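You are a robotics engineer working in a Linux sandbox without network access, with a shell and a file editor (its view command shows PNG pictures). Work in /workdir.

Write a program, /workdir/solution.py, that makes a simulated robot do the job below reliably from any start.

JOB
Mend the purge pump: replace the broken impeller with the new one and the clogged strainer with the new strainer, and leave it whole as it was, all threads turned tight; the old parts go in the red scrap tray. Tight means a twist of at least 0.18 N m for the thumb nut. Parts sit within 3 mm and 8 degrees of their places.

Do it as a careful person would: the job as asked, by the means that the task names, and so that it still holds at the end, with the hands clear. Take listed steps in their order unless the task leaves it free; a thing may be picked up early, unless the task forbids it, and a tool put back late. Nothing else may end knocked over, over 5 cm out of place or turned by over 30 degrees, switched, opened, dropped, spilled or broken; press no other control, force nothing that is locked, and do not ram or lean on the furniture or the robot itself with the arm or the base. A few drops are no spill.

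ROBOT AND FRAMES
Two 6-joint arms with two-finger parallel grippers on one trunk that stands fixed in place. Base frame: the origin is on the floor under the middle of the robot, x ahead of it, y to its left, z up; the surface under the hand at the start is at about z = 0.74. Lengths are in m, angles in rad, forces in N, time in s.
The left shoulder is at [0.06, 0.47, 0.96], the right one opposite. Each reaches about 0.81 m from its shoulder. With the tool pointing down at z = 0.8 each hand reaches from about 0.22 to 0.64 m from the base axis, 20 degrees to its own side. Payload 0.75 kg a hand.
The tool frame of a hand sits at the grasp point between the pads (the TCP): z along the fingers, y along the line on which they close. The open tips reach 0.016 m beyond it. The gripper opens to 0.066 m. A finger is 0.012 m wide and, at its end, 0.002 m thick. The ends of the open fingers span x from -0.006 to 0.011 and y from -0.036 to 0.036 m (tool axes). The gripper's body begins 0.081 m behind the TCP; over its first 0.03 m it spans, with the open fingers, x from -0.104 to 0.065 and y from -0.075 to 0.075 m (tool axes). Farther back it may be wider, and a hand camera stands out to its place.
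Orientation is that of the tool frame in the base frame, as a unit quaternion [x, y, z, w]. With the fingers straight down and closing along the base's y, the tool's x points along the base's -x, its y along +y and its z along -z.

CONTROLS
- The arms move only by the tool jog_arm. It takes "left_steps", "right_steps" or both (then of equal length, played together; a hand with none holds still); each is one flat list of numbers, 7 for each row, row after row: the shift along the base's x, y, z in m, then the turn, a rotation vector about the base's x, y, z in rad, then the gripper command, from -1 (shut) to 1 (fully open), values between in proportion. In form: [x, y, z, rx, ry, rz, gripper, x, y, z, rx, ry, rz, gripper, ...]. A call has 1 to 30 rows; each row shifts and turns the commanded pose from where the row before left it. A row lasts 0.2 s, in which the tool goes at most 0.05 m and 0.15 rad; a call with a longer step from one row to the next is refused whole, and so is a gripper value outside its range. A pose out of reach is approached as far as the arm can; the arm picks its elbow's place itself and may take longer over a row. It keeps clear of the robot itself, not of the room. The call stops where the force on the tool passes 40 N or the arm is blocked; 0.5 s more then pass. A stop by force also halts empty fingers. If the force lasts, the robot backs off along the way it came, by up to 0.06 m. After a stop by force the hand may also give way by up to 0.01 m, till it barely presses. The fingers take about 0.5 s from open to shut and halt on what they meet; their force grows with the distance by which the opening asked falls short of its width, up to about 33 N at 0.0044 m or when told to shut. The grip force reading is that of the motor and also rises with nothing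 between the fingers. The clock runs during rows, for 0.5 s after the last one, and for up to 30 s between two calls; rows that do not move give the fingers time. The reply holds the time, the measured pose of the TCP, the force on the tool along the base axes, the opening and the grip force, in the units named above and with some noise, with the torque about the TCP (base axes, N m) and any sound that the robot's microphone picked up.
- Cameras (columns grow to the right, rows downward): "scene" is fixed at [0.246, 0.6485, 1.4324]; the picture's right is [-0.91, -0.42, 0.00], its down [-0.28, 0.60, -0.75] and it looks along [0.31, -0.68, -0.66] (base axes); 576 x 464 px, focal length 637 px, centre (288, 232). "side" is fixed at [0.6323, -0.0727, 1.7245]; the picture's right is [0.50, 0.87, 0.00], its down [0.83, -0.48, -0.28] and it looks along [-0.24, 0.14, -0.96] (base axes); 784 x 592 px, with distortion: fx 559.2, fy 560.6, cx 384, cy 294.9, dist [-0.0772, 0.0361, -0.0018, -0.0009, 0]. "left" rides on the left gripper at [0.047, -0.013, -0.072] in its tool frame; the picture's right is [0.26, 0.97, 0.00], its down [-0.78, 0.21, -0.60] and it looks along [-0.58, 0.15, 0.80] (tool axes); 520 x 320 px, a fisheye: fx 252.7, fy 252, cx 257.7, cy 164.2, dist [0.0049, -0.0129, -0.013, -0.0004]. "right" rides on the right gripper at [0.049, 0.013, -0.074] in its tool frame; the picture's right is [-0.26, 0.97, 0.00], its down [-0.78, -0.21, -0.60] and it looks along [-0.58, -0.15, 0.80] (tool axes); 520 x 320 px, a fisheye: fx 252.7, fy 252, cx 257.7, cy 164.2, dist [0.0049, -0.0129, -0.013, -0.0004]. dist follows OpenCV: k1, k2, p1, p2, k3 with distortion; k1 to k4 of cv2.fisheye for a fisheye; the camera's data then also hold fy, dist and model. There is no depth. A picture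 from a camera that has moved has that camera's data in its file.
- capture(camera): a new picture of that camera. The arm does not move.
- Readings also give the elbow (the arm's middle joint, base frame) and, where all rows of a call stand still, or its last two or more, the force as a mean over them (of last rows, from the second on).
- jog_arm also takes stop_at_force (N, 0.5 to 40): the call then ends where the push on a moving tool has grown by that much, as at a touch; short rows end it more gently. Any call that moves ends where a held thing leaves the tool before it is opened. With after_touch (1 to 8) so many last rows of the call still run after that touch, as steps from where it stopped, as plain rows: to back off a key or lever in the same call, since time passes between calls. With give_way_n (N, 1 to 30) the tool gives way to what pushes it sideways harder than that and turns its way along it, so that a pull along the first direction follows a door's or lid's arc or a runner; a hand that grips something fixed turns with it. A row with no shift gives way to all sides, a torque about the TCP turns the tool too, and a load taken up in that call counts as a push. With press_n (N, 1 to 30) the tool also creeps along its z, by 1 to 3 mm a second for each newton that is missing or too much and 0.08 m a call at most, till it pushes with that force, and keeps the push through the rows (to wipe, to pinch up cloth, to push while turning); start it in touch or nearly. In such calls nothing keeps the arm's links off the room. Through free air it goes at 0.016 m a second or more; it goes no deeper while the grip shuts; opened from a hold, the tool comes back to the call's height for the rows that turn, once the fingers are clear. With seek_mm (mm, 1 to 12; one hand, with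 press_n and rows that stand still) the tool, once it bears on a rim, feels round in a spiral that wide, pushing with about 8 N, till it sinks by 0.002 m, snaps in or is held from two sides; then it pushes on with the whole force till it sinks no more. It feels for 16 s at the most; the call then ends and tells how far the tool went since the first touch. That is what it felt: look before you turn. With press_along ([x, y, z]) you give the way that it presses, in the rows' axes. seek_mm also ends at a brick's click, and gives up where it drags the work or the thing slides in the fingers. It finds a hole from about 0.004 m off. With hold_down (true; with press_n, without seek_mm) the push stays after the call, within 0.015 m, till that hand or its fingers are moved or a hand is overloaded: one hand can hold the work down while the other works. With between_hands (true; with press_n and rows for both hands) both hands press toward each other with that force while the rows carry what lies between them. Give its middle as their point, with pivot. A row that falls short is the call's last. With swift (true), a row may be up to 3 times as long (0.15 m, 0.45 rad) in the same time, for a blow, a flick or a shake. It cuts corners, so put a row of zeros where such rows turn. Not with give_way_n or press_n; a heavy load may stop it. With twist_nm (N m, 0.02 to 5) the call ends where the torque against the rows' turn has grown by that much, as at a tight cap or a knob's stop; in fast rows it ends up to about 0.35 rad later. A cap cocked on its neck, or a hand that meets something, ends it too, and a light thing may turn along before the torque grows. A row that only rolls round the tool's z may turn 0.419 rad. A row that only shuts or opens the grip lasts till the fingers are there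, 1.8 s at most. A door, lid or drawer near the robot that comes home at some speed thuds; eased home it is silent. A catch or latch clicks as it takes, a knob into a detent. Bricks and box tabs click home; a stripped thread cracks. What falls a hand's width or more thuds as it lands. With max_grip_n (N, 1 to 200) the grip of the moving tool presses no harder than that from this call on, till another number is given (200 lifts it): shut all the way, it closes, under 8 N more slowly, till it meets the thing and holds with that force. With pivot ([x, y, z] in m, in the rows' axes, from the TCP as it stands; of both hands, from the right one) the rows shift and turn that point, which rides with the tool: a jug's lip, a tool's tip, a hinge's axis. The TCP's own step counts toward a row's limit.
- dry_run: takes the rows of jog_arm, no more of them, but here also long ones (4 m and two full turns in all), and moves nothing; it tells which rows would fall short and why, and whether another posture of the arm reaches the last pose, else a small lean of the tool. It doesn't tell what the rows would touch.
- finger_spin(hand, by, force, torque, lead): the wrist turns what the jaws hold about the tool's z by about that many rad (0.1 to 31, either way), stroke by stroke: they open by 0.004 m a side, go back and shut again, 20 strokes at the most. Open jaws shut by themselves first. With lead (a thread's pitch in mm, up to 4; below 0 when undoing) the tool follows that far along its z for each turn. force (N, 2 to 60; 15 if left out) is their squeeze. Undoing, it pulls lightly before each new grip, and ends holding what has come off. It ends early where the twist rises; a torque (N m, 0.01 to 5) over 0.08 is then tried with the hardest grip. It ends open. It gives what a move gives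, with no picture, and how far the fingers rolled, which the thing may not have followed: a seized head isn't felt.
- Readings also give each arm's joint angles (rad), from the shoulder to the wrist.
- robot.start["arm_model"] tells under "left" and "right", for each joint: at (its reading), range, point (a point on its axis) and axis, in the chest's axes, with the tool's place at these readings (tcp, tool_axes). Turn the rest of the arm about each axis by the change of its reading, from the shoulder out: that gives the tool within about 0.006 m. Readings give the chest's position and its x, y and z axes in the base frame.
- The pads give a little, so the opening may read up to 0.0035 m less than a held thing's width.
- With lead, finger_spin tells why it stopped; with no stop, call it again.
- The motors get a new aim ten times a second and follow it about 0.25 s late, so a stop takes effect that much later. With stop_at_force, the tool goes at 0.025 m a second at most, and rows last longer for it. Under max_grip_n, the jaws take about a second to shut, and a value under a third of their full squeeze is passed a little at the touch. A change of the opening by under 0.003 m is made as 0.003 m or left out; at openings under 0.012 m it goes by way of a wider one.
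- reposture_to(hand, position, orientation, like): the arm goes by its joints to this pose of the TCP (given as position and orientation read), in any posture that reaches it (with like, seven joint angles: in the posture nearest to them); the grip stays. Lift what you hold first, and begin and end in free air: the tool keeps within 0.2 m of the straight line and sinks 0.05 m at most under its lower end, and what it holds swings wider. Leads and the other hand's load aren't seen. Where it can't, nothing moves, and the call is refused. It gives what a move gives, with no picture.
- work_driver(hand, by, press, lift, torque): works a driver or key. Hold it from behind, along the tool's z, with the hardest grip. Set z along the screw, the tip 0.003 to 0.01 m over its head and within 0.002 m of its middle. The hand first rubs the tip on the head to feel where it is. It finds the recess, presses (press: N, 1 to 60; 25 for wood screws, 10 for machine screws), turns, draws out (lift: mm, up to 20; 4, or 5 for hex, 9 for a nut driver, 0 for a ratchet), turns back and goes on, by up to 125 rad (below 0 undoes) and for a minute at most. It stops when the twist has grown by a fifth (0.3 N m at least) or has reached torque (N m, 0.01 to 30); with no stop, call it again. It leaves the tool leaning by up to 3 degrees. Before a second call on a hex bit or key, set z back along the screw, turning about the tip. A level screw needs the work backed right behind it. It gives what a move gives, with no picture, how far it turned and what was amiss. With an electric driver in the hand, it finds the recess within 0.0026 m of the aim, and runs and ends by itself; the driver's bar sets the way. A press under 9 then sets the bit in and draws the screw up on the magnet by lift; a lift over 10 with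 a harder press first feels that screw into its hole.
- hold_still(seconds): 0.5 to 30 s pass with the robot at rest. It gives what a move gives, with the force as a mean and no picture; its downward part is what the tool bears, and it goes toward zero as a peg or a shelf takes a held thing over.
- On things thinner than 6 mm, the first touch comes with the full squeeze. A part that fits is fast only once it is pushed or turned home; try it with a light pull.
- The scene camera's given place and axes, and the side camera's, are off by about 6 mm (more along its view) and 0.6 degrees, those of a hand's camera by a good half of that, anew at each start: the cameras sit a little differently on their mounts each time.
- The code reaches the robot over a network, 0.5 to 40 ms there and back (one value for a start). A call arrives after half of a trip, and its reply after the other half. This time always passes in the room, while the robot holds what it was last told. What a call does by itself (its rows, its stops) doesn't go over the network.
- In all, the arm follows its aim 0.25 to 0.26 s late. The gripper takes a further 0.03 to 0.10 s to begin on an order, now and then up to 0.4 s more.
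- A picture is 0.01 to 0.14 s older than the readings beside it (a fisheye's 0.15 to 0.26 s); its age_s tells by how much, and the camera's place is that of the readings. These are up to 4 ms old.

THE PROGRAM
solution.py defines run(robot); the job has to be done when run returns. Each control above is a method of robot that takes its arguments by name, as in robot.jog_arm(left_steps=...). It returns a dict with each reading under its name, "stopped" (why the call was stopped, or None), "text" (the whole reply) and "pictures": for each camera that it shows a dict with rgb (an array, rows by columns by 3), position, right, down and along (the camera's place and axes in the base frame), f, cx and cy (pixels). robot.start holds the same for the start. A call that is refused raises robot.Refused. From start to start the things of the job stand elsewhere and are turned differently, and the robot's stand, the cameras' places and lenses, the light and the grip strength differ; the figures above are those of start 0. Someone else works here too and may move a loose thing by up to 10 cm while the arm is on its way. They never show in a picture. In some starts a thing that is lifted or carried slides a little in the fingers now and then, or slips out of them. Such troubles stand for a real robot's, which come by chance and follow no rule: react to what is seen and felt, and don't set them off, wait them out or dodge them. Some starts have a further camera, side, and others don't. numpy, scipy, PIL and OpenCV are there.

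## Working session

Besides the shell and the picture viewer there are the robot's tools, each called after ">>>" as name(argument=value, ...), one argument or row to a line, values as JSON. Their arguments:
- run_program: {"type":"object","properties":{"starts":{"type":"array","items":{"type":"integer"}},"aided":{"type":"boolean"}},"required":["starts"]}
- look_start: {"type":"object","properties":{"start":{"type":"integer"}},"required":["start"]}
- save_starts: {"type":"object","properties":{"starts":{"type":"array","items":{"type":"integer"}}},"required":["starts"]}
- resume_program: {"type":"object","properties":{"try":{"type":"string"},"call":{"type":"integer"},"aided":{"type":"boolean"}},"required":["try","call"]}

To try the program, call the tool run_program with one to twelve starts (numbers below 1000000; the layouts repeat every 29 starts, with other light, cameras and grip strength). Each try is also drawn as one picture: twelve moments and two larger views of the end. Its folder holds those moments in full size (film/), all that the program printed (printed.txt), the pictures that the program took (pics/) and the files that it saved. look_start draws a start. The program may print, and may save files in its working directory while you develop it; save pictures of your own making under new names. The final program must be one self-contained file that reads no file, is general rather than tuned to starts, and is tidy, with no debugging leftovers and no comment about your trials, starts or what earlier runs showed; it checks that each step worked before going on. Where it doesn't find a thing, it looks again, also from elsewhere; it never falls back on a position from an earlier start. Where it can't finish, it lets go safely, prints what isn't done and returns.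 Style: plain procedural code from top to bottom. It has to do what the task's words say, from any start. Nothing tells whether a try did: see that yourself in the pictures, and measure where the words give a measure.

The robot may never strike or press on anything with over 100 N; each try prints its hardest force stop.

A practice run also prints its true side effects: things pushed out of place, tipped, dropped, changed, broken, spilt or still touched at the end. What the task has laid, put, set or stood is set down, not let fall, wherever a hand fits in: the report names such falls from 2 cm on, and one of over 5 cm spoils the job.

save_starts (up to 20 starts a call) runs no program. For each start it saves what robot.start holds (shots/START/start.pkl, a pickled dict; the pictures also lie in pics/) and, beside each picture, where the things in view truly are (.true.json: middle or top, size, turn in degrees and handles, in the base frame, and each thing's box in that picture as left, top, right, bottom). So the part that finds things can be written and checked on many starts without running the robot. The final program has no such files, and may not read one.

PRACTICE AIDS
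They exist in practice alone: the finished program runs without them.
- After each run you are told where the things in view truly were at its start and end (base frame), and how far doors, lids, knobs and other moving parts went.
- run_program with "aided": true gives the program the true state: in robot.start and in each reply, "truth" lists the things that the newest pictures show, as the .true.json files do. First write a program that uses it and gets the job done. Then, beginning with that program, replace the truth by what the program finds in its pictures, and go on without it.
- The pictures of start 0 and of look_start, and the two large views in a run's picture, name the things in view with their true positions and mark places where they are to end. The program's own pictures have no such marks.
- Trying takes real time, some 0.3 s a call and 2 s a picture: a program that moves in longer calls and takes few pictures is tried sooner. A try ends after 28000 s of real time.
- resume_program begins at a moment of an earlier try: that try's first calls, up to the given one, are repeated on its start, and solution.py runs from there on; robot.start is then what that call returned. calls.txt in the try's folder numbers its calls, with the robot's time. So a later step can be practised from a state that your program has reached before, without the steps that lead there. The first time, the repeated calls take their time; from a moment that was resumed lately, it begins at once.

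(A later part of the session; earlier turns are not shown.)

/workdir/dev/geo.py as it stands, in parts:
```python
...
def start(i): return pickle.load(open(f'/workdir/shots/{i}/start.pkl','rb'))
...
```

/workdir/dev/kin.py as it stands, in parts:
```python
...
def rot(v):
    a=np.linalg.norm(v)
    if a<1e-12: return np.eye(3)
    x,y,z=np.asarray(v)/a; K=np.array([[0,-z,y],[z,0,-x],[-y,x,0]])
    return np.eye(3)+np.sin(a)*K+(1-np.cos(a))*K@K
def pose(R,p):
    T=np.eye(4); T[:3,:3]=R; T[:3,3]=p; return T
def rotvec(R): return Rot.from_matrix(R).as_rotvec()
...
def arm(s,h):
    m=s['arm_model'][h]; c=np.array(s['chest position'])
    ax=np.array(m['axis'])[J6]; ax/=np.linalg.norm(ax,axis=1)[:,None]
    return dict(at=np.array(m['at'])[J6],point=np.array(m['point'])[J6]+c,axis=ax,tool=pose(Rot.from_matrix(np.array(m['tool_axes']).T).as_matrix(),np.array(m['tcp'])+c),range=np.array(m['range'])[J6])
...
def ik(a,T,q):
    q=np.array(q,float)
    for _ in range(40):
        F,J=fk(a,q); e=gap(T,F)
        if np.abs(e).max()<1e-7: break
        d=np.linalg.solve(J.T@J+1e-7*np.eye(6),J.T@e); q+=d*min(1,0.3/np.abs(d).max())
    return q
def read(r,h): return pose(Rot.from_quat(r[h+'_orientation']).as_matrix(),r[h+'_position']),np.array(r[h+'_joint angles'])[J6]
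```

View /workdir/v/a.png

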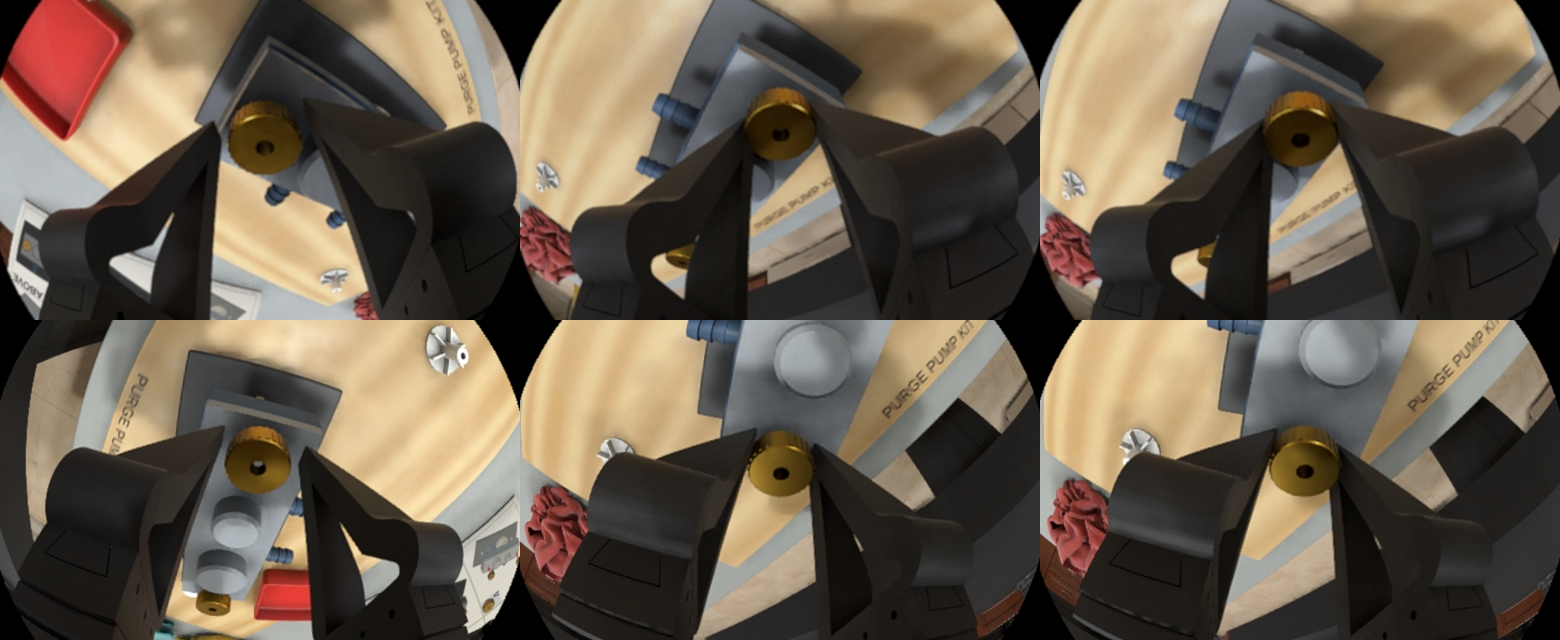

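```bash
cd /workdir/dev; python3 -c "
from geo import *
from kin import *
from scipy.optimize import least_squares
np.set_printoptions(precision=1,suppress=True,linewidth=200)
D=np.diag([-1.,1,-1])
for i in range(0,29,3):
    s=start(i); print(i,*[(s[h+'_position'],rotvec(read(s,h)[0][:3,:3]@D.T)*1000) for h in('left','right')])
print(np.array([[start(i)[h+'_position'] for h in('left','right')] for i in range(29)]).min(0).tolist(),np.array([[start(i)[h+'_position'] for h in('left','right')] for i in range(29)]).max(0).tolist())
for st in(0,4,10,22):
 s,L=pickle.load(open(f'../runs/004_start{st}/log.pkl','rb'))
 for h in('left','right'):
  a=arm(s,h); T0,q0=read(s,h)
  X=[(T,read(r,h)[1]) for tag,hh,T,r in L if hh==h and tag=='go']
  def f(p):
    R=[]
    for (_,qa),(T,q) in zip(X,X[1:]):
        C=pose(T[:3,:3]@T0[:3,:3].T@rot(p[3:6])@D,T[:3,3]+p[:3]); R.append((ik(a,C,q)-q-np.sign(q-qa)*p[6:12]-np.r_[0,p[12],p[13],0,0,0])*(np.abs(q-qa)>.03))
    return np.r_[np.ravel(R)*1000]
  r=least_squares(f,np.zeros(14),loss='soft_l1'); print(st,h,'dp',r.x[:3]*1000,'dR',r.x[3:6]*1000,'w',r.x[6:12]*1000,'b',r.x[12:]*1000,r.fun.reshape(-1,6).std(0))
"
```

```text
0 ([0.3253, 0.1377, 1.0621], array([10., 10., -4.])) ([0.32, -0.1492, 1.046], array([-10.,   8.,   4.]))
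3 ([0.3197, 0.1503, 1.0574], array([12.,  8., -2.])) ([0.2712, -0.0976, 1.0723], array([-14.,  10.,   4.]))
6 ([0.3409, 0.089, 0.986], array([14., 10., -6.])) ([0.4026, -0.2153, 1.0136], array([-8., 14.,  2.]))
9 ([0.33, 0.125, 0.9872], array([10., 10., -4.])) ([0.3258, -0.1354, 1.0345], array([-12.,  10.,   6.]))
12 ([0.3245, 0.1393, 1.0516], array([10., 10., -4.])) ([0.3219, -0.1452, 1.0601], array([-8.,  8.,  4.]))
15 ([0.3355, 0.1102, 1.037], array([14., 10., -4.])) ([0.331, -0.1209, 1.0433], array([-12.,   8.,   4.]))
18 ([0.2763, 0.085, 1.0647], array([14.,  6., -4.])) ([0.4106, -0.2479, 1.0076], array([-8., 12.,  4.]))
21 ([0.391, 0.2278, 1.027], array([10., 10., -4.])) ([0.3386, -0.0977, 1.0247], array([-14.,   8.,   2.]))
24 ([0.3263, 0.1354, 1.0437], array([12., 10., -4.])) ([0.3287, -0.1266, 0.9869], array([-12.,  10.,   2.]))
27 ([0.3411, 0.0889, 1.0338], array([14., 10., -6.])) ([0.3584, -0.2143, 1.0565], array([-10.,  12.,   2.]))
[[0.2763, 0.0692, 0.986], [0.2657, -0.2479, 0.9865]] [[0.391, 0.2583, 1.1151], [0.4106, -0.0331, 1.0915]]
0 left dp [-0.3 -0.   6.8] dR [-3.2 -2.2 -1.9] w [ 0.4 16.2  8.9  2.5  5.4  3. ] b [-19.   -9.9] [2.3 5.9 5.1 1.5 4.2 2.9]
0 right dp [-0.   0.1  4.4] dR [5.  0.4 3.5] w [ 0.1 12.2  5.7  2.1  3.1  3.5] b [-16.9  -4.7] [1.4 5.6 7.5 1.7 4.2 3. ]
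4 left dp [-0.6 -0.1  6.2] dR [-2.4 -1.5 -3.6] w [ 1.9 13.8  7.6  2.7  3.2  3.6] b [-17.3  -8. ] [1.8 5.5 3.2 1.2 4.4 2.7]
4 right dp [-1.1  1.1  7.7] dR [6.9 0.8 4.9] w [ 0.7 14.6 11.8  4.9  2.3  3.3] b [-18.5  -9.6] [1.9 5.5 5.6 1.9 4.7 3.1]
10 left dp [-1.6 -0.7  7.2] dR [-4.7  1.4 -6.1] w [-0.  13.6  7.8  4.7  6.2  4.4] b [-24.   -0.4] [4.  6.4 8.9 2.6 5.3 4.3]
10 right dp [-0.1  0.9  7.2] dR [ 4.1 -0.9  5.3] w [-0.2 11.9  6.4  3.2  5.2  3.4] b [-19.4  -3.8] [2.  6.5 7.6 2.  4.9 2.9]
22 left dp [ 0.7 -1.2  5.1] dR [-6.2 -1.7 -5.1] w [ 2.8 14.1  6.5  3.9  1.9  5.9] b [-14.8 -12.4] [1.7 5.2 5.5 2.  3.8 2.8]
22 right dp [-1.2 -1.   7.5] dR [ 3.8 -0.5  4.9] w [ 0.6 12.3  5.6  1.   1.5  2.4] b [-24.6  -3.2] [2.3 6.8 7.4 2.1 6.3 2.3]
```

```bash
cd /workdir; ls; ls dev; wc -l dev/*.py; cat dev/kin.py dev/mot.py solution.py
```

```text
dev
pics
runs
shots
solution.py
start0
v
__pycache__
ba.py
fing.py
geo.py
jl.py
kin.py
mot.py
p1.pkl
p1.py
p2.pkl
p2.py
p3.py
plot.py
vis.py
   22 dev/ba.py
   52 dev/fing.py
   36 dev/geo.py
   16 dev/jl.py
   31 dev/kin.py
   98 dev/mot.py
   32 dev/p1.py
    5 dev/p2.py
   27 dev/p3.py
   15 dev/plot.py
  189 dev/vis.py
  523 total
import numpy as np
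from scipy.spatial.transform import Rotation as Rot
J6=[0,1,3,4,5,6]
def rot(v):
    a=np.linalg.norm(v)
    if a<1e-12: return np.eye(3)
    x,y,z=np.asarray(v)/a; K=np.array([[0,-z,y],[z,0,-x],[-y,x,0]])
    return np.eye(3)+np.sin(a)*K+(1-np.cos(a))*K@K
def pose(R,p):
    T=np.eye(4); T[:3,:3]=R; T[:3,3]=p; return T
def rotvec(R): return Rot.from_matrix(R).as_rotvec()
def gap(A,B): return np.r_[A[:3,3]-B[:3,3],rotvec(A[:3,:3]@B[:3,:3].T)]
def arm(s,h):
    m=s['arm_model'][h]; c=np.array(s['chest position'])
    ax=np.array(m['axis'])[J6]; ax/=np.linalg.norm(ax,axis=1)[:,None]
    return dict(at=np.array(m['at'])[J6],point=np.array(m['point'])[J6]+c,axis=ax,tool=pose(Rot.from_matrix(np.array(m['tool_axes']).T).as_matrix(),np.array(m['tcp'])+c),range=np.array(m['range'])[J6])
def fk(a,q):
    T=np.eye(4); P=[];A=[]
    for p,ax,d in zip(a['point'],a['axis'],q-a['at']):
        P.append(T[:3,:3]@p+T[:3,3]); A.append(T[:3,:3]@ax)
        R=rot(ax*d); T=T@pose(R,p-R@p)
    T=T@a['tool']; A=np.array(A)
    return T,np.vstack([np.cross(A,T[:3,3]-np.array(P)).T,A.T])
def ik(a,T,q):
    q=np.array(q,float)
    for _ in range(40):
        F,J=fk(a,q); e=gap(T,F)
        if np.abs(e).max()<1e-7: break
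        d=np.linalg.solve(J.T@J+1e-7*np.eye(6),J.T@e); q+=d*min(1,0.3/np.abs(d).max())
    return q
def read(r,h): return pose(Rot.from_quat(r[h+'_orientation']).as_matrix(),r[h+'_position']),np.array(r[h+'_joint angles'])[J6]
from vis import *
from types import SimpleNamespace
import pickle
HANDS=('left','right'); SIDE={'left':1,'right':-1}
DOWN=np.diag([-1.,1,-1]); OPEN=0.066; BOARD=0.749
PLAY=np.array([.003,.015,.0065,.0035,.004,.004])
st=SimpleNamespace(); arms={}
def grip_value(w): return float(np.clip(2*w/OPEN-1,-1,1))
def call(name,**kw):
    r=getattr(st.robot,name)(**kw)
    if 'left_position' in r: st.reply=r
    return r
def joints(h): return np.array(st.reply[h+'_joint angles'])[J6]
def width(h): return st.reply[h+'_width']
def errors(h): return st.x[12*HANDS.index(h):][:12]
def tool(h,q=None):
    e=errors(h); return fk(arms[h].model,(joints(h) if q is None else q)+e[:6])[0]@step(e[6:])
def solve(h,T,q):
    e=errors(h); return ik(arms[h].model,T@inv(step(e[6:])),q+e[:6])-e[:6]
def setup(robot):
    st.robot=robot; st.reply=robot.start
    st.x=np.zeros(27); st.P=np.diag(np.array(([.02,.015,.02,.04,.04,.03]+[.001]*3+[.006]*3)*2+[.03,.03,.2])**2)
    for i,h in enumerate(HANDS):
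        arms[h]=SimpleNamespace(model=arm(robot.start,h),lead=np.zeros(6),grip=OPEN,mount=MOUNT[h])
        H=np.zeros((3,27)); H[:,12*i:12*i+6]=fk(arms[h].model,np.array([.9,.7,1.1,0,1.35,0]))[1][:3]
        kalman(H,np.zeros(3),[.004]*3)
def kalman(H,e,sd):
    K=st.P@H.T@inv(H@st.P@H.T+np.diag(np.square(sd))); st.x=st.x+K@e; st.P=st.P-K@H@st.P
def pump(): return pose(rot([0,0,st.x[26]]),[st.x[24],st.x[25],BOARD])
def line(A,B,speed):
    e=gap(B,A); n=int(max(1,np.ceil(np.linalg.norm(e[:3])/(0.2*speed)),np.ceil(np.linalg.norm(e[3:])/0.11)))
    return [pose(rot(e[3:]*k/n)@A[:3,:3],A[:3,3]+e[:3]*k/n) for k in range(1,n+1)]
def move(h,*targets,speed=0.15,grip=None,rest=0,free=True,**kw):
    a=arms[h]; q0=q=joints(h); T=tool(h); lead=a.lead
    if grip is not None: a.grip=grip
    aims=[q+lead]
    for B in targets:
        for W in line(T,B,speed):
            nq=solve(h,W,q); new=np.where(np.abs(nq-q)>(0.0008 if len(targets)==1 and np.allclose(W,B) and len(aims)==1 else 1e-4),np.sign(nq-q)*PLAY,lead)
            if len(aims)==1 and np.abs(new-lead).max()>0.01: aims.append(q+new)
            q,lead=nq,new; aims.append(q+lead)
        T=B
    poses=[fk(a.model,x)[0] for x in aims]; rows=[]
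    for A,B in zip(poses,poses[1:]):
        e=gap(B,A); n=int(max(1,np.ceil(np.linalg.norm(e[:3])/0.049),np.ceil(np.linalg.norm(e[3:])/0.149))); rows+=[e/n]*n
    r=jog(h,rows+[np.zeros(6)]*rest,**kw)
    left=q+lead-joints(h)
    if r['stopped']: a.lead=np.zeros(6); print('STOP',r['stopped'])
    elif free: a.lead=np.where(np.abs(joints(h)-q0)>0.004,lead,np.clip(left,-PLAY,PLAY))
    else: a.lead=left
    return r
def jog(h,rows,**kw):
    for k in range(0,len(rows),30):
        r=call('jog_arm',**{h+'_steps':[float(v) for e in rows[k:k+30] for v in (*e[:6],grip_value(e[6] if len(e)>6 else arms[h].grip))]},**kw)
        if 'reach' in r['text']: print([l for l in r['text'].split('\n') if 'reach' in l])
        if r['stopped']: break
    return r
def jaws(h,w,**kw):
    arms[h].grip=w; return jog(h,[np.zeros(6)]*2,**kw)
SLOP=np.array([.002,.002,.004,.0015,.002,.002])
def settle(h,T,tol=0.0005,tol_z=0.0015,tol_tilt=0.015,tol_yaw=0.02,tries=5):
    a=arms[h]; out=[]; scale=1/np.array([tol,tol,tol_z,tol_tilt,tol_tilt,tol_yaw])
    for k in range(tries+1):
        q=joints(h); e=gap(T,tool(h)); out.append(np.round(e*1000,1).tolist()); e=e*scale
        if k==tries or np.abs(e).max()<1: break
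        J=fk(a.model,q+errors(h)[:6])[1]*scale[:,None]; best=None
        for pick in range(1,64):
            use=(pick>>np.arange(6))&1>0; dq=np.zeros(6); dq[use]=np.linalg.lstsq(J[:,use],e,rcond=None)[0]
            cost=((e-J@dq)**2).sum()+((J*SLOP*use*np.where(dq*a.lead<0,1.3,.7))**2).sum()
            if best is None or cost<best[0]: best=cost,dq
        dq=best[1]; lead=np.where(dq!=0,np.sign(dq)*PLAY,a.lead); dq=dq*0.85
        e=gap(fk(a.model,q+dq+lead)[0],fk(a.model,q+a.lead)[0])
        jog(h,[e/2]*2)
        a.lead=np.clip(q+dq+lead-joints(h),-PLAY,PLAY)
    print('settle',out)
def capture(cam): return call('capture',camera=cam)['pictures'][cam]
def look(h,solids,sigma=None,name='pump'):
    a=arms[h]; pic=capture(h); T=tool(h); A,B=inv(a.mount),inv(T)@pump()
    d,score,info=locate(pic,tones(pic),finger_mask(pic,a.mount,width(h)),outline(solids),A,B,sigma or [.004]*3+[.02]*3)
    rel=step(d)@B
    st.n=getattr(st,'n',0)+1; cv2.imwrite(f'look{st.n:03d}_{name}.jpg',draw(pic,info,2)[...,::-1])
    e=gap(pump()@inv(rel),T); i=12*HANDS.index(h)
    H=np.zeros((6,27)); H[:,i:i+6]=fk(a.model,joints(h)+errors(h)[:6])[1]; H[:,i+6:i+12]=np.kron(np.eye(2),T[:3,:3])
    H[0,24]=H[1,25]=H[5,26]=-1; H[:3,26]=-np.cross([0,0,1],T[:3,3]-pump()[:3,3])
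    st.P[24:,24:]+=np.diag([.0005,.0005,.003])**2
    kalman(H,e,[.0006]*3+[.003]*3)
    print('look',st.n,h,'score %.2f'%score,'innov',np.round(e*1000,1),'pump',np.round(st.x[24:26],4).tolist(),round(np.degrees(st.x[26]),2),'tool in pump',np.round(inv(rel)[:3,3]*1000,1))
    return tool(h)@rel
def at(x,y,z,yaw=0.,lean=0.): return pose(rot([0,0,yaw])@rot([0,-lean,0])@DOWN,[x,y,z])
def brief(r,h):
    skip=('joint angles','elbow','chest','orientation','right_' if h=='left' else 'left_')
    print('  >',' | '.join(l for l in r['text'].split('\n') if not any(k in l for k in skip)),'q',r.get(h+'_joint angles'))
class Recorder:
    def __init__(s,robot): s.robot=robot; s.start=robot.start; s.Refused=robot.Refused; s.log=[]
    def __getattr__(s,name):
        def f(**kw):
            r=getattr(s.robot,name)(**kw); s.log.append((name,kw,r)); return r
        return f
import sys,time; sys.path.insert(0,'/workdir/dev')
from mot import *
from p1 import model
G=pickle.load(open('/workdir/dev/p2.pkl','rb'))[0]
def run(robot):
    robot=Recorder(robot); t=time.time()
    sys.stdout=open('out.txt','w',1)
    try: main(robot)
    finally: pickle.dump((robot.start,robot.log,{k:v for k,v in vars(st).items() if k!='robot'},arms),open('log.pkl','wb')); print('real',time.time()-t)
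def show(h,tag):
    r=st.reply; print('  ',len(st.robot.log),tag,r['time'],'tool',np.round((inv(pump())@tool(h))[:3,3]*1000,1),'q5',joints(h)[5],'w',width(h),r[h+'_gripper_force'],'F',r[h+'_wrist_force'],'M',r[h+'_ft_torque'],r['stopped'] or '',[l for l in r['text'].split('\n') if 'sound' in l or 'heard' in l] or '')
def tr(h):
    q=call('capture',camera=h); print([(t['centre'],t['yaw'],t['tilt']) for t in q['truth'] if t['name'] in('thumb nut','purge pump body')])
def main(robot):
    setup(robot)
    b=[t for t in robot.start['truth'] if t['name']=='purge pump body'][0]
    st.x[24:]=*b['centre'][:2],np.radians(b['yaw'])
    for h in HANDS: move(h,at(.28,.42*SIDE[h],1.0))
    S=model(G)
    h='left' if b['yaw']==-70 else 'right'
    sg=SIDE[h]
    move(h,at(.38,st.x[25]+sg*.17,.92),rest=1); V=[]
    for w in (OPEN,.02):
        jaws(h,w); V.append((capture(h),width(h)))
    arms[h].mount=calibrate(h,V)
    move(h,pump()@at(-sg*.04,-.03,.17,np.pi/2),grip=OPEN,rest=1); look(h,S,[.008]*3+[.05]*3)
    span=np.pi if sg>0 else np.pi/2
    yaw=0.0 if sg>0 else np.pi-span/2
    move(h,pump()@at(-sg*.066,0,.125,np.pi/2 if sg>0 else yaw),grip=.036,rest=1); W=look(h,S)
    move(h,W@at(-sg*.066,0,.115,yaw)); settle(h,W@at(-sg*.066,0,.115,yaw)); 
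    move(h,W@at(-sg*.066,0,.095,yaw),speed=.03); settle(h,W@at(-sg*.066,0,.095,yaw)); W=look(h,S)
    show(h,'start')
    for k in range(14 if sg>0 else 22):
        jaws(h,0.0); show(h,'shut')
        z=fk(arms[h].model,joints(h))[0][:3,2]; n=int(np.ceil(span/.4))
        if k==0:
            for j in range(5): jog(h,[np.r_[0,0,0,-z*.04]]); show(h,'break')
            jog(h,[np.r_[0,0,0,-z*(span-.2)/n]]*n)
        else: jog(h,[np.r_[0,0,0,-z*span/n]]*n)
        show(h,'turned')
        if k%2 or sg>0:
            z0=tool(h)[2,3]; jog(h,[np.r_[0,0,.008,0,0,0]]*3); show(h,'pull'); tr(h)
            if tool(h)[2,3]-z0>.006 and -st.reply[h+'_wrist_force'][2]<6:
                jog(h,[np.r_[0,0,.004,0,0,0]]*3); show(h,'pull more'); tr(h)
                if tool(h)[2,3]-z0>.016 and -st.reply[h+'_wrist_force'][2]<6: break
                jog(h,[np.r_[0,0,-.004,0,0,0]]*3)
            jog(h,[np.r_[0,0,-.008,0,0,0]]*3); show(h,'eased')
        jaws(h,.034)
        jog(h,[np.r_[0,0,0,z*span/n]]*n); show(h,'back')
```

```bash
cd /workdir; cat dev/vis.py dev/p1.py dev/geo.py
```

```text
import numpy as np, cv2
from kin import *
inv=np.linalg.inv
def apply(T,P): return np.asarray(P,float)@T[:3,:3].T+T[:3,3]
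def camera(pic): return pose(Rot.from_matrix(np.array([pic['right'],pic['down'],pic['along']],float).T).as_matrix(),pic['position'])
def pixels(pic,q):
    if pic.get('model')=='fisheye':
        r=np.hypot(q[...,0],q[...,1])+1e-12; a=np.arctan2(r,q[...,2]); k=pic['dist']; s=np.minimum(a*a,1.7)
        d=a*(1+s*(k[0]+s*(k[1]+s*(k[2]+s*k[3]))))/r
        x,y=q[...,0]*d,q[...,1]*d
    else:
        z=np.maximum(q[...,2],1e-3); x,y=q[...,0]/z,q[...,1]/z
        if 'dist' in pic:
            k1,k2,p1,p2,k3=pic['dist']; r2=x*x+y*y; s=1+r2*(k1+r2*(k2+r2*k3))
            x,y=x*s+2*p1*x*y+p2*(r2+2*x*x), y*s+p1*(r2+2*y*y)+2*p2*x*y
    return np.stack([pic['cx']+pic['f']*x,pic['cy']+pic.get('fy',pic['f'])*y],-1)
def rays(pic,uv):
    uv=np.asarray(uv,float); K=np.array([[pic['f'],0,pic['cx']],[0,pic.get('fy',pic['f']),pic['cy']],[0,0,1]])
    if pic.get('model')=='fisheye': n=cv2.fisheye.undistortPoints(uv.reshape(-1,1,2),K,np.array(pic['dist'],float))
    else: n=cv2.undistortPoints(uv.reshape(-1,1,2),K,np.array(pic.get('dist',np.zeros(5)),float))
    d=np.c_[n.reshape(-1,2),np.ones(len(n))]
    return (d/np.linalg.norm(d,axis=1)[:,None]).reshape(uv.shape[:-1]+(3,))
def step(d): return pose(rot(d[3:]),d[:3])
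def tones(pic):
    rgb=cv2.GaussianBlur(pic['rgb'].astype(np.float32),(0,0),0.7)
    return np.dstack([rgb.mean(2),rgb[...,0]-rgb[...,2]])
def sample(img,uv):
    uv=uv.astype(np.float32)
    return cv2.remap(img,uv[...,0],uv[...,1],cv2.INTER_LINEAR,borderMode=cv2.BORDER_REPLICATE)
def lens_mask(pic):
    h,w=pic['rgb'].shape[:2]; m=np.zeros((h,w),np.uint8); m[2:-2,2:-2]=1
    if pic.get('model')=='fisheye':
        v,u=np.mgrid[:h,:w]; m[np.hypot(u-pic['cx'],v-pic['cy'])>262]=0
    return m
def trace(pic,free,T,P,D,sign):
    """image points and normals of the edge points that the picture shows"""
    uv=pixels(pic,apply(T,P)); t=pixels(pic,apply(T,P+1e-4*D))-uv
    t/=np.linalg.norm(t,axis=1)[:,None]+1e-12
    n=np.c_[-t[:,1],t[:,0]]
    i=np.clip(np.round(uv).astype(int),0,np.array(free.shape[::-1])-1)
    ok=free[i[:,1],i[:,0]]>0
    return ok,uv,n
def profile(img,uv,n,sign,reach):
    t=np.arange(-reach-1,reach+1.01,0.5); tang=np.c_[n[:,1],-n[:,0]]
    line=uv[:,None]+t[:,None]*n[:,None]
    p=sum(sample(img,line+k*tang[:,None]) for k in(-1.5,0,1.5))/3
    g=p[:,2:]-p[:,:-2]; m=cv2.blur(p,(17,1),borderType=cv2.BORDER_REPLICATE)[:,1:-1]
    level=m[...,0]+30
    g=np.stack([g[...,0]/level,(g[...,1]-g[...,0]*m[...,1]/level)/level],-1)
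    c=np.where(sign[:,None]!=0,g*sign[:,None],0.8*np.abs(g))
    return t[1:-1],np.maximum(c.sum(-1),0)
def peaks(t,s,count=3):
    a,b,c=s[:,:-2],s[:,1:-1],s[:,2:]
    h=np.where((b>a)&(b>=c),b,0); k=np.argsort(-h,axis=1)[:,:count]
    at=t[1:-1]+0.25*(a-c)/np.minimum(a-2*b+c,-1e-9)
    return np.take_along_axis(at,k,1),np.take_along_axis(h,k,1)
def fit(pic,img,free,edges,A,B,sigma,d=None,reaches=(8,4,2.5),detail=False):
    sigma=np.array(sigma,float); d=np.zeros(6) if d is None else np.array(d,float)
    for reach in reaches:
        T=A@step(d)@B
        P,D,sign=edges(inv(T)[:3,3])[:3]
        ok,uv,n=trace(pic,free,T,P,D,sign)
        if ok.sum()<8: return d,0.,None
        P,uv,n,sign=P[ok],uv[ok],n[ok],sign[ok]
        at,h=peaks(*profile(img,uv,n,sign,reach))
        trust=h**2/(h**2+0.025**2)*np.sqrt(h/(h[:,:1]+1e-9))
        off=lambda d:((pixels(pic,apply(A@step(d)@B,P))-uv)*n).sum(1)
        J=np.array([off(d+1e-5*e)/1e-5 for e in np.eye(6)]).T*sigma
        for width in np.geomspace(reach*0.6,max(0.8,reach*0.2),6):
            r=at-off(d)[:,None]; w=trust/(1+(r/width)**2)**2
            k=w.argmax(1)[:,None]; r,w=np.take_along_axis(r,k,1)[:,0],np.take_along_axis(w,k,1)[:,0]
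            H=(J.T*w)@J/(2*width)**2+np.eye(6)
            d=d+sigma*np.linalg.solve(H,(J.T*w)@r/(2*width)**2-d/np.maximum(sigma,1e-9))
    return d,w.mean(),dict(ok=ok,uv=uv+n*off(d)[:,None],n=n,w=w,r=r,hit=uv+n*np.take_along_axis(at,k,1),sd=sigma*np.sqrt(np.diag(inv(H))))
def draw(pic,info,f=3,gamma=0.75):
    im=cv2.resize((255*(pic['rgb']/255.)**gamma).astype(np.uint8),None,fx=f,fy=f,interpolation=cv2.INTER_CUBIC)
    for i in (info if isinstance(info,list) else [info]):
      if i:
        for u,w in zip(i['uv'],i['w']): cv2.circle(im,tuple(int(round(v*16)) for v in (u+.5)*f-.5),16 if f>1.5 else 8,(0,255,0) if w>0.35 else (255,0,0),-1,cv2.LINE_AA,4)
    return im
def search(pic,img,free,edges,A,B,sigma,count=6000,keep=4,knee=0.06,blurs=(4,2.5,1.5),most=140):
    rng=np.random.default_rng(0); sigma=np.array(sigma,float)
    T=A@B
    P,D,sign=edges(inv(T)[:3,3])[:3]
    k=rng.permutation(len(P))[:most]; P,D,sign=P[k],D[k],sign[k]
    n=trace(pic,free,T,P,D,sign)[2].astype(np.float32); P=apply(B,P)
    tone=np.dstack([np.log(img[...,0]+30),img[...,1]/(img[...,0]+30)])
    tries=rng.normal(size=(count,6))*sigma; tries[0]=0; spread=0.2
    for blur in blurs:
        soft=cv2.GaussianBlur(tone,(0,0),0.8)
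        g=np.dstack([cv2.GaussianBlur(np.gradient(soft,axis=a)*free[...,None],(0,0),blur) for a in(1,0)])*(2.5*blur)
        g[free==0]=0
        R=A[:3,:3]@Rot.from_rotvec(tries[:,3:]).as_matrix()
        q=(P@R.transpose(0,2,1)+apply(A,tries[:,:3])[:,None]).astype(np.float32)
        uv=pixels(pic,q); v=sample(g,uv); v=v[...,:2]*n[:,:1]+v[...,2:]*n[:,1:]
        c=np.maximum(np.where(sign!=0,v*sign,0.5*np.abs(v)).sum(-1),0)
        score=(c*c/(c*c+knee**2)).mean(1)-0.002*((tries/np.maximum(sigma,1e-9))**2).sum(1)
        best=[]
        for i in np.argsort(-score)[:600]:
            if not best or np.abs(uv[best]-uv[i]).mean((1,2)).min()>blur*0.8: best.append(i)
            if len(best)==20: break
        found=tries[best]
        noise=rng.normal(size=(count//60,len(found),6))*sigma*spread; noise[0]=0
        tries=(found+noise).reshape(-1,6); spread*=0.45
    return found[:keep]
def locate(pic,img,free,edges,A,B,sigma,reaches=(6,3,2.5),**kw):
    fits=[fit(pic,img,free,edges,A,B,sigma,d,reaches) for d in search(pic,img,free,edges,A,B,sigma,**kw)]
    return max(fits,key=lambda f:f[2]['w'].sum()*f[1] if f[2] else 0)
# ---- fingers
MOUNT={h:pose(Rot.from_matrix([[.2566*s,-.7758,-.5764],[.9665,.2058*s,.1532*s],[0,-.5964,.8027]]).as_matrix(),[.0485,-.0128*s,-.0745]) for h,s in(('left',1),('right',-1))}
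def finger_edges(hand,width):
    P,D,S=[],[],[]
    for side in(-1,1):
        lines=[((.0082,.0023,.0153),(.0142,.0152,-.0146),20,-1)]
        if (side>0)==(hand=='left') or width>0.045:
            lines+=[((-.0020,.0001,.0142),(-.0235,.0060,-.045),24,1),((.006,0,.016),(.001,0,.016),5,1)]
        for a,b,n,dark in lines:
            p=(np.linspace(a,b,n)+[0,width/2,0])*[1,side,1]
            P.append(p); D.append(np.tile((p[1]-p[0])/np.linalg.norm(p[1]-p[0]),(n,1))); S.append(np.tile([dark*side,0],(n,1)))
    return np.vstack(P),np.vstack(D),np.vstack(S)
FINGER_HULLS=[[(.008,0,.016),(.008,.002,.016),(-.0014,0,.016),(-.026,.0066,-.052),(.018,.023,-.033),(.018,.005,-.033),(.01,.007,-.066),(-.02,.007,-.066)],
 [(.0175+.0085*np.cos(a),y,-.044+.0085*np.sin(a)) for a in np.linspace(-1,2,8) for y in(.0055,.0265)]+[(.022,y,-.07) for y in(.007,.03)]+[(-.02,.007,-.066)]]
def finger_mask(pic,mount,width,margin=3):
    m=np.zeros(pic['rgb'].shape[:2],np.uint8)
    for side in(-1,1):
        for hull in FINGER_HULLS:
            uv=pixels(pic,apply(inv(mount),(np.array(hull)+[0,width/2,0])*[1,side,1]))
            cv2.fillConvexPoly(m,cv2.convexHull(np.round(uv).astype(np.int32)),1)
    return lens_mask(pic)*(1-cv2.dilate(m,np.ones((2*margin+1,)*2,np.uint8)))
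# ---- solids: (kind, x, y, half x or radius, half y, z low, z high, top paint, side paint, outlined)
PAINT={'wood':(90,255,.25,.7),'plate':(10,85,-.12,.1),'blue':(10,110,-.7,-.13),'grey':(75,220,-.25,.03),'shade':(30,74,-.2,.2),'brass':(40,255,.1,2),'knurl':(20,200,.4,2),
       'white':(100,255,-.1,.2),'any':(0,255,-2,2),'dark':(0,39,-2,2)}
def box(x,y,a,b,z0,z1,top,side,outline='tbv'): return ('box',x,y,a,b,z0,z1,top,side,outline)
def drum(x,y,r,z0,z1,top,side,outline='tbv'): return ('drum',x,y,r,r,z0,z1,top,side,outline)
def cast(solids,eye,P,ground='wood',shrink=0.0):
    d=P-eye; d[np.abs(d)<1e-9]=1e-9; near=np.full(len(P),np.inf); paint=np.tile(np.array(PAINT[ground],float),(len(P),1))
    for kind,x,y,a,b,z0,z1,top,side,_ in solids:
        o=eye[:2]-[x,y]; half=np.array([a,b])-shrink
        tz=np.sort((np.array([z0,z1-shrink])-eye[2])/d[:,2:],1)
        if kind=='box':
            t=np.sort(np.stack([(-half-o)/d[:,:2],(half-o)/d[:,:2]]),0); lo,hi=t[0].max(1),t[1].min(1)
        else:
            dd=(d[:,:2]**2).sum(1); mid=-(d[:,:2]@o)/dd; w=mid**2-(o@o-half[0]**2)/dd; w=np.sign(w)*np.sqrt(np.abs(w)); lo,hi=mid-w,mid+w
        enter=np.maximum(lo,tz[:,0]); hit=(enter<np.minimum(hi,tz[:,1]))&(enter<near)&(enter>0)
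        near[hit]=enter[hit]; paint[hit]=np.where((lo>tz[:,0])[hit,None],PAINT[side],PAINT[top])
    return near,paint
def wire(solids,eye,counts=None):
    P,D,I=[],[],[]
    def add(i,p,d):
        P.append(p); D.append(np.broadcast_to(d,p.shape)); I.append(np.full(len(p),i))
    def num(length): return counts[len(P)] if counts else int(np.clip(length/0.0025,2,60))
    def line(i,a,b):
        a,b=np.array(a),np.array(b); l=np.linalg.norm(b-a); n=num(l); add(i,a+(b-a)*(np.arange(n)[:,None]+.5)/n,(b-a)/l)
    for i,(kind,x,y,a,b,z0,z1,_,_,outline) in enumerate(solids):
        levels=[z for z,c in((z1,'t'),(z0,'b')) if c in outline]
        if kind=='box':
            posts=[(x-a,y-b),(x+a,y-b),(x+a,y+b),(x-a,y+b)]
            for z in levels:
                for k in range(4): line(i,(*posts[k-1],z),(*posts[k],z))
        else:
            for z in levels:
                t=np.linspace(0,2*np.pi,num(8*a+.015),endpoint=False)
                add(i,np.c_[x+a*np.cos(t),y+a*np.sin(t),0*t+z],np.c_[-np.sin(t),np.cos(t),0*t])
            far=np.hypot(eye[0]-x,eye[1]-y); t=np.arctan2(eye[1]-y,eye[0]-x); w=np.arccos(min(1,a/far))
            posts=[(x+a*np.cos(t+s*w),y+a*np.sin(t+s*w)) for s in(-1,1)]
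        for post in posts if 'v' in outline else []: line(i,(*post,z0),(*post,z1))
    return np.vstack(P),np.vstack(D),np.hstack(I),[len(p) for p in P]
def outline(solids,ground='wood'):
    def edges(eye):
        P,D,I,counts=wire(solids,eye)
        seen=cast(solids,eye,P,shrink=1e-4)[0]>0.999
        side=np.cross(P-eye,D); size=np.linalg.norm(side,axis=1); far=np.linalg.norm(P-eye,axis=1)
        seen&=size>0.25*far
        side*=(0.0005*far/(size+1e-12))[:,None]
        a,b=cast(solids,eye,P-side,ground)[1],cast(solids,eye,P+side,ground)[1]
        sign=(b[:,::2]>a[:,1::2])*1.-(a[:,::2]>b[:,1::2])
        seen&=(a!=b).any(1)
        return P[seen],D[seen],sign[seen],I[seen],seen,counts
    return edges
def calibrate(hand,views):
    sigma=np.array([.002,.002,.0045,.005,.005,.005]); B=inv(MOUNT[hand]); d=None; obs=[]
    for pic,w in views:
        a=(pic,tones(pic),lens_mask(pic),lambda eye:finger_edges(hand,w),np.eye(4),B)
        if d is None: d=search(*a,sigma*1.4,knee=0.5,count=3000)[0]
        d,sc,info=fit(*a,sigma*4,d,(4,3,3)); obs.append((pic,finger_edges(hand,w)[0][info['ok']],info))
    from scipy.optimize import least_squares
    f=lambda d:np.hstack([((pixels(p,apply(step(d)@B,P))-i['hit'])*i['n']).sum(1)*np.sqrt(i['w'])/0.4 for p,P,i in obs]+[d/sigma])
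    d=least_squares(f,d,x_scale=sigma).x
    return inv(step(d)@B)
from ba import *
import time
np.set_printoptions(precision=1,suppress=True,linewidth=200)
G=dict(pa=.092,pb=.055,pz=.003,ba=.08,bb=.027,bz=.046,cz0=.069,cz=.074,ca=.08,cb=.027,d1x=-.022,d1r=.013,d1t=.0115,d1z=.087,d2x=.028,d2r=.018,d2t=.0165,d2z=.089,nx=.066,nr=.013,nz0=.082,nz=.093,hr=.0028)
def model(G):
    g=type('g',(),G)
    S=[box(0,0,g.pa,g.pb,g.pz0,g.pz,'plate','plate','tb'),box(0,0,g.ba,g.bb,g.bz,g.cz0,'blue','blue','bv'),box(0,0,g.ca,g.cb,g.cz0,g.cz,'grey','shade','t'),
       drum(-.022,0,.024,0,g.bz,'any','any',''),drum(.028,0,.016,0,g.bz,'blue','blue',''),box(-.022,.04,.006,.014,.05,.063,'any','any',''),box(.022,.04,.006,.014,.05,.063,'any','any',''),
       drum(g.d1x,0,g.d1r,g.cz,g.d1z-.0015,'grey','shade','bv'),drum(g.d1x,0,g.d1t,g.cz,g.d1z,'grey','shade','t'),drum(g.d2x,0,g.d2r,g.cz,g.d2z-.0015,'grey','shade','bv'),drum(g.d2x,0,g.d2t,g.cz,g.d2z,'grey','shade','t')]
    for s in(-1,1): S+=[drum(s*g.nx,0,g.nr,g.nz0,g.nz,'brass','knurl'),drum(s*g.nx,0,g.hr,g.nz0,g.nz+1e-5,'dark','dark','t')]
    return S
if __name__=='__main__':
  views=[]
  for st in (0,4,10,22):
    s,L=pickle.load(open(f'../runs/004_start{st}/log.pkl','rb'))
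    nuts=sorted([np.array(t['centre']) for t in s['truth'] if t['name']=='thumb nut'],key=lambda c:-c[1]); b=[t for t in s['truth'] if t['name']=='purge pump body'][0]
    W=pose(rot([0,0,np.radians(b['yaw'])]),b['centre'][:2]+[.749])
    for h in('left','right'):
        M=calibrate(h,[(p,r[h+'_width']) for tag,hh,p,r in L if tag=='fing' and hh==h])
        for tag,hh,p,r in L:
            if hh==h and tag=='cap':
                T,q=read(r,h); free=finger_mask(p,M,r[h+'_width']); t=time.time()
                A,B=inv(M),inv(T)@W
                d,sc,info=locate(p,tones(p),free,outline(model(G)),A,B,[.008]*3+[.05]*3)
                views.append(dict(pic=p,free=free,T=A@step(d)@B,st=st,h=h,M=M,read=T,q=q,W=W,info=info,score=sc,arm=arm(s,h)))
        print(st,h,np.array([v['score'] for v in views[-12:]])*100,time.time()-t)
  G=bundle(model,G,views,fixed=('pa','nx','cz'),iters=5)
  pickle.dump((G,views),open('p1.pkl','wb'))
  ims=[]
  for v in views[::16]:
    im=draw(v['pic'],v['info'],2); c=cv2.findContours(cv2.resize(v['free'],None,fx=2,fy=2),cv2.RETR_LIST,1)[0]; cv2.drawContours(im,c,-1,(0,0,255)); ims.append(im[:500,100:900])
  save('a.png',grid(ims,2))
import numpy as np, cv2, json, pickle, glob
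def camR(p): return np.array([p['right'],p['down'],p['along']],float).T
def project(p,P,R=None,c=None):
    R=camR(p) if R is None else R
    c=np.array(p['position']) if c is None else c
    q=(np.asarray(P,float)-c)@R
    return proj_cam(p,q)
def proj_cam(p,q):
    m=p.get('model'); f=p['f']; fy=p.get('fy',f)
    if m=='fisheye':
        r=np.hypot(q[...,0],q[...,1])+1e-12; th=np.arctan2(r,q[...,2]); k=p['dist']; t2=th*th
        d=th*(1+t2*(k[0]+t2*(k[1]+t2*(k[2]+t2*k[3]))))
        x,y=q[...,0]/r*d,q[...,1]/r*d
    else:
        x,y=q[...,0]/q[...,2],q[...,1]/q[...,2]
        if m=='radial':
            k1,k2,p1,p2,k3=p['dist']; r2=x*x+y*y; s=1+r2*(k1+r2*(k2+r2*k3))
            x,y=x*s+2*p1*x*y+p2*(r2+2*x*x), y*s+p1*(r2+2*y*y)+2*p2*x*y
    return np.stack([p['cx']+f*x,p['cy']+fy*y],-1)
def topview(p,z,x0=0.2,x1=0.75,y0=-0.5,y1=0.5,res=0.002):
    xs=np.arange(x1,x0,-res); ys=np.arange(y1,y0,-res)
    X,Y=np.meshgrid(xs,ys,indexing='ij')
    uv=project(p,np.stack([X,Y,np.full_like(X,z)],-1)).astype(np.float32)
    return cv2.remap(p['rgb'],uv[...,0],uv[...,1],cv2.INTER_LINEAR)
def start(i): return pickle.load(open(f'/workdir/shots/{i}/start.pkl','rb'))
def truth(i):
    T={}
    for f in sorted(glob.glob(f'/workdir/shots/{i}/pics/*.true.json')):
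        for t in json.load(open(f))['things']:
            if 'centre' in t: T[(t['name'],tuple(t['centre']))]=t
    return list(T.values())
def grid(ims,n):
    ims=list(ims)
    while len(ims)%n: ims.append(np.zeros_like(ims[0]))
    return np.vstack([np.hstack(ims[j:j+n]) for j in range(0,len(ims),n)])
def save(name,rgb): cv2.imwrite('/workdir/v/'+name,rgb[...,::-1] if rgb.ndim==3 else rgb)
```

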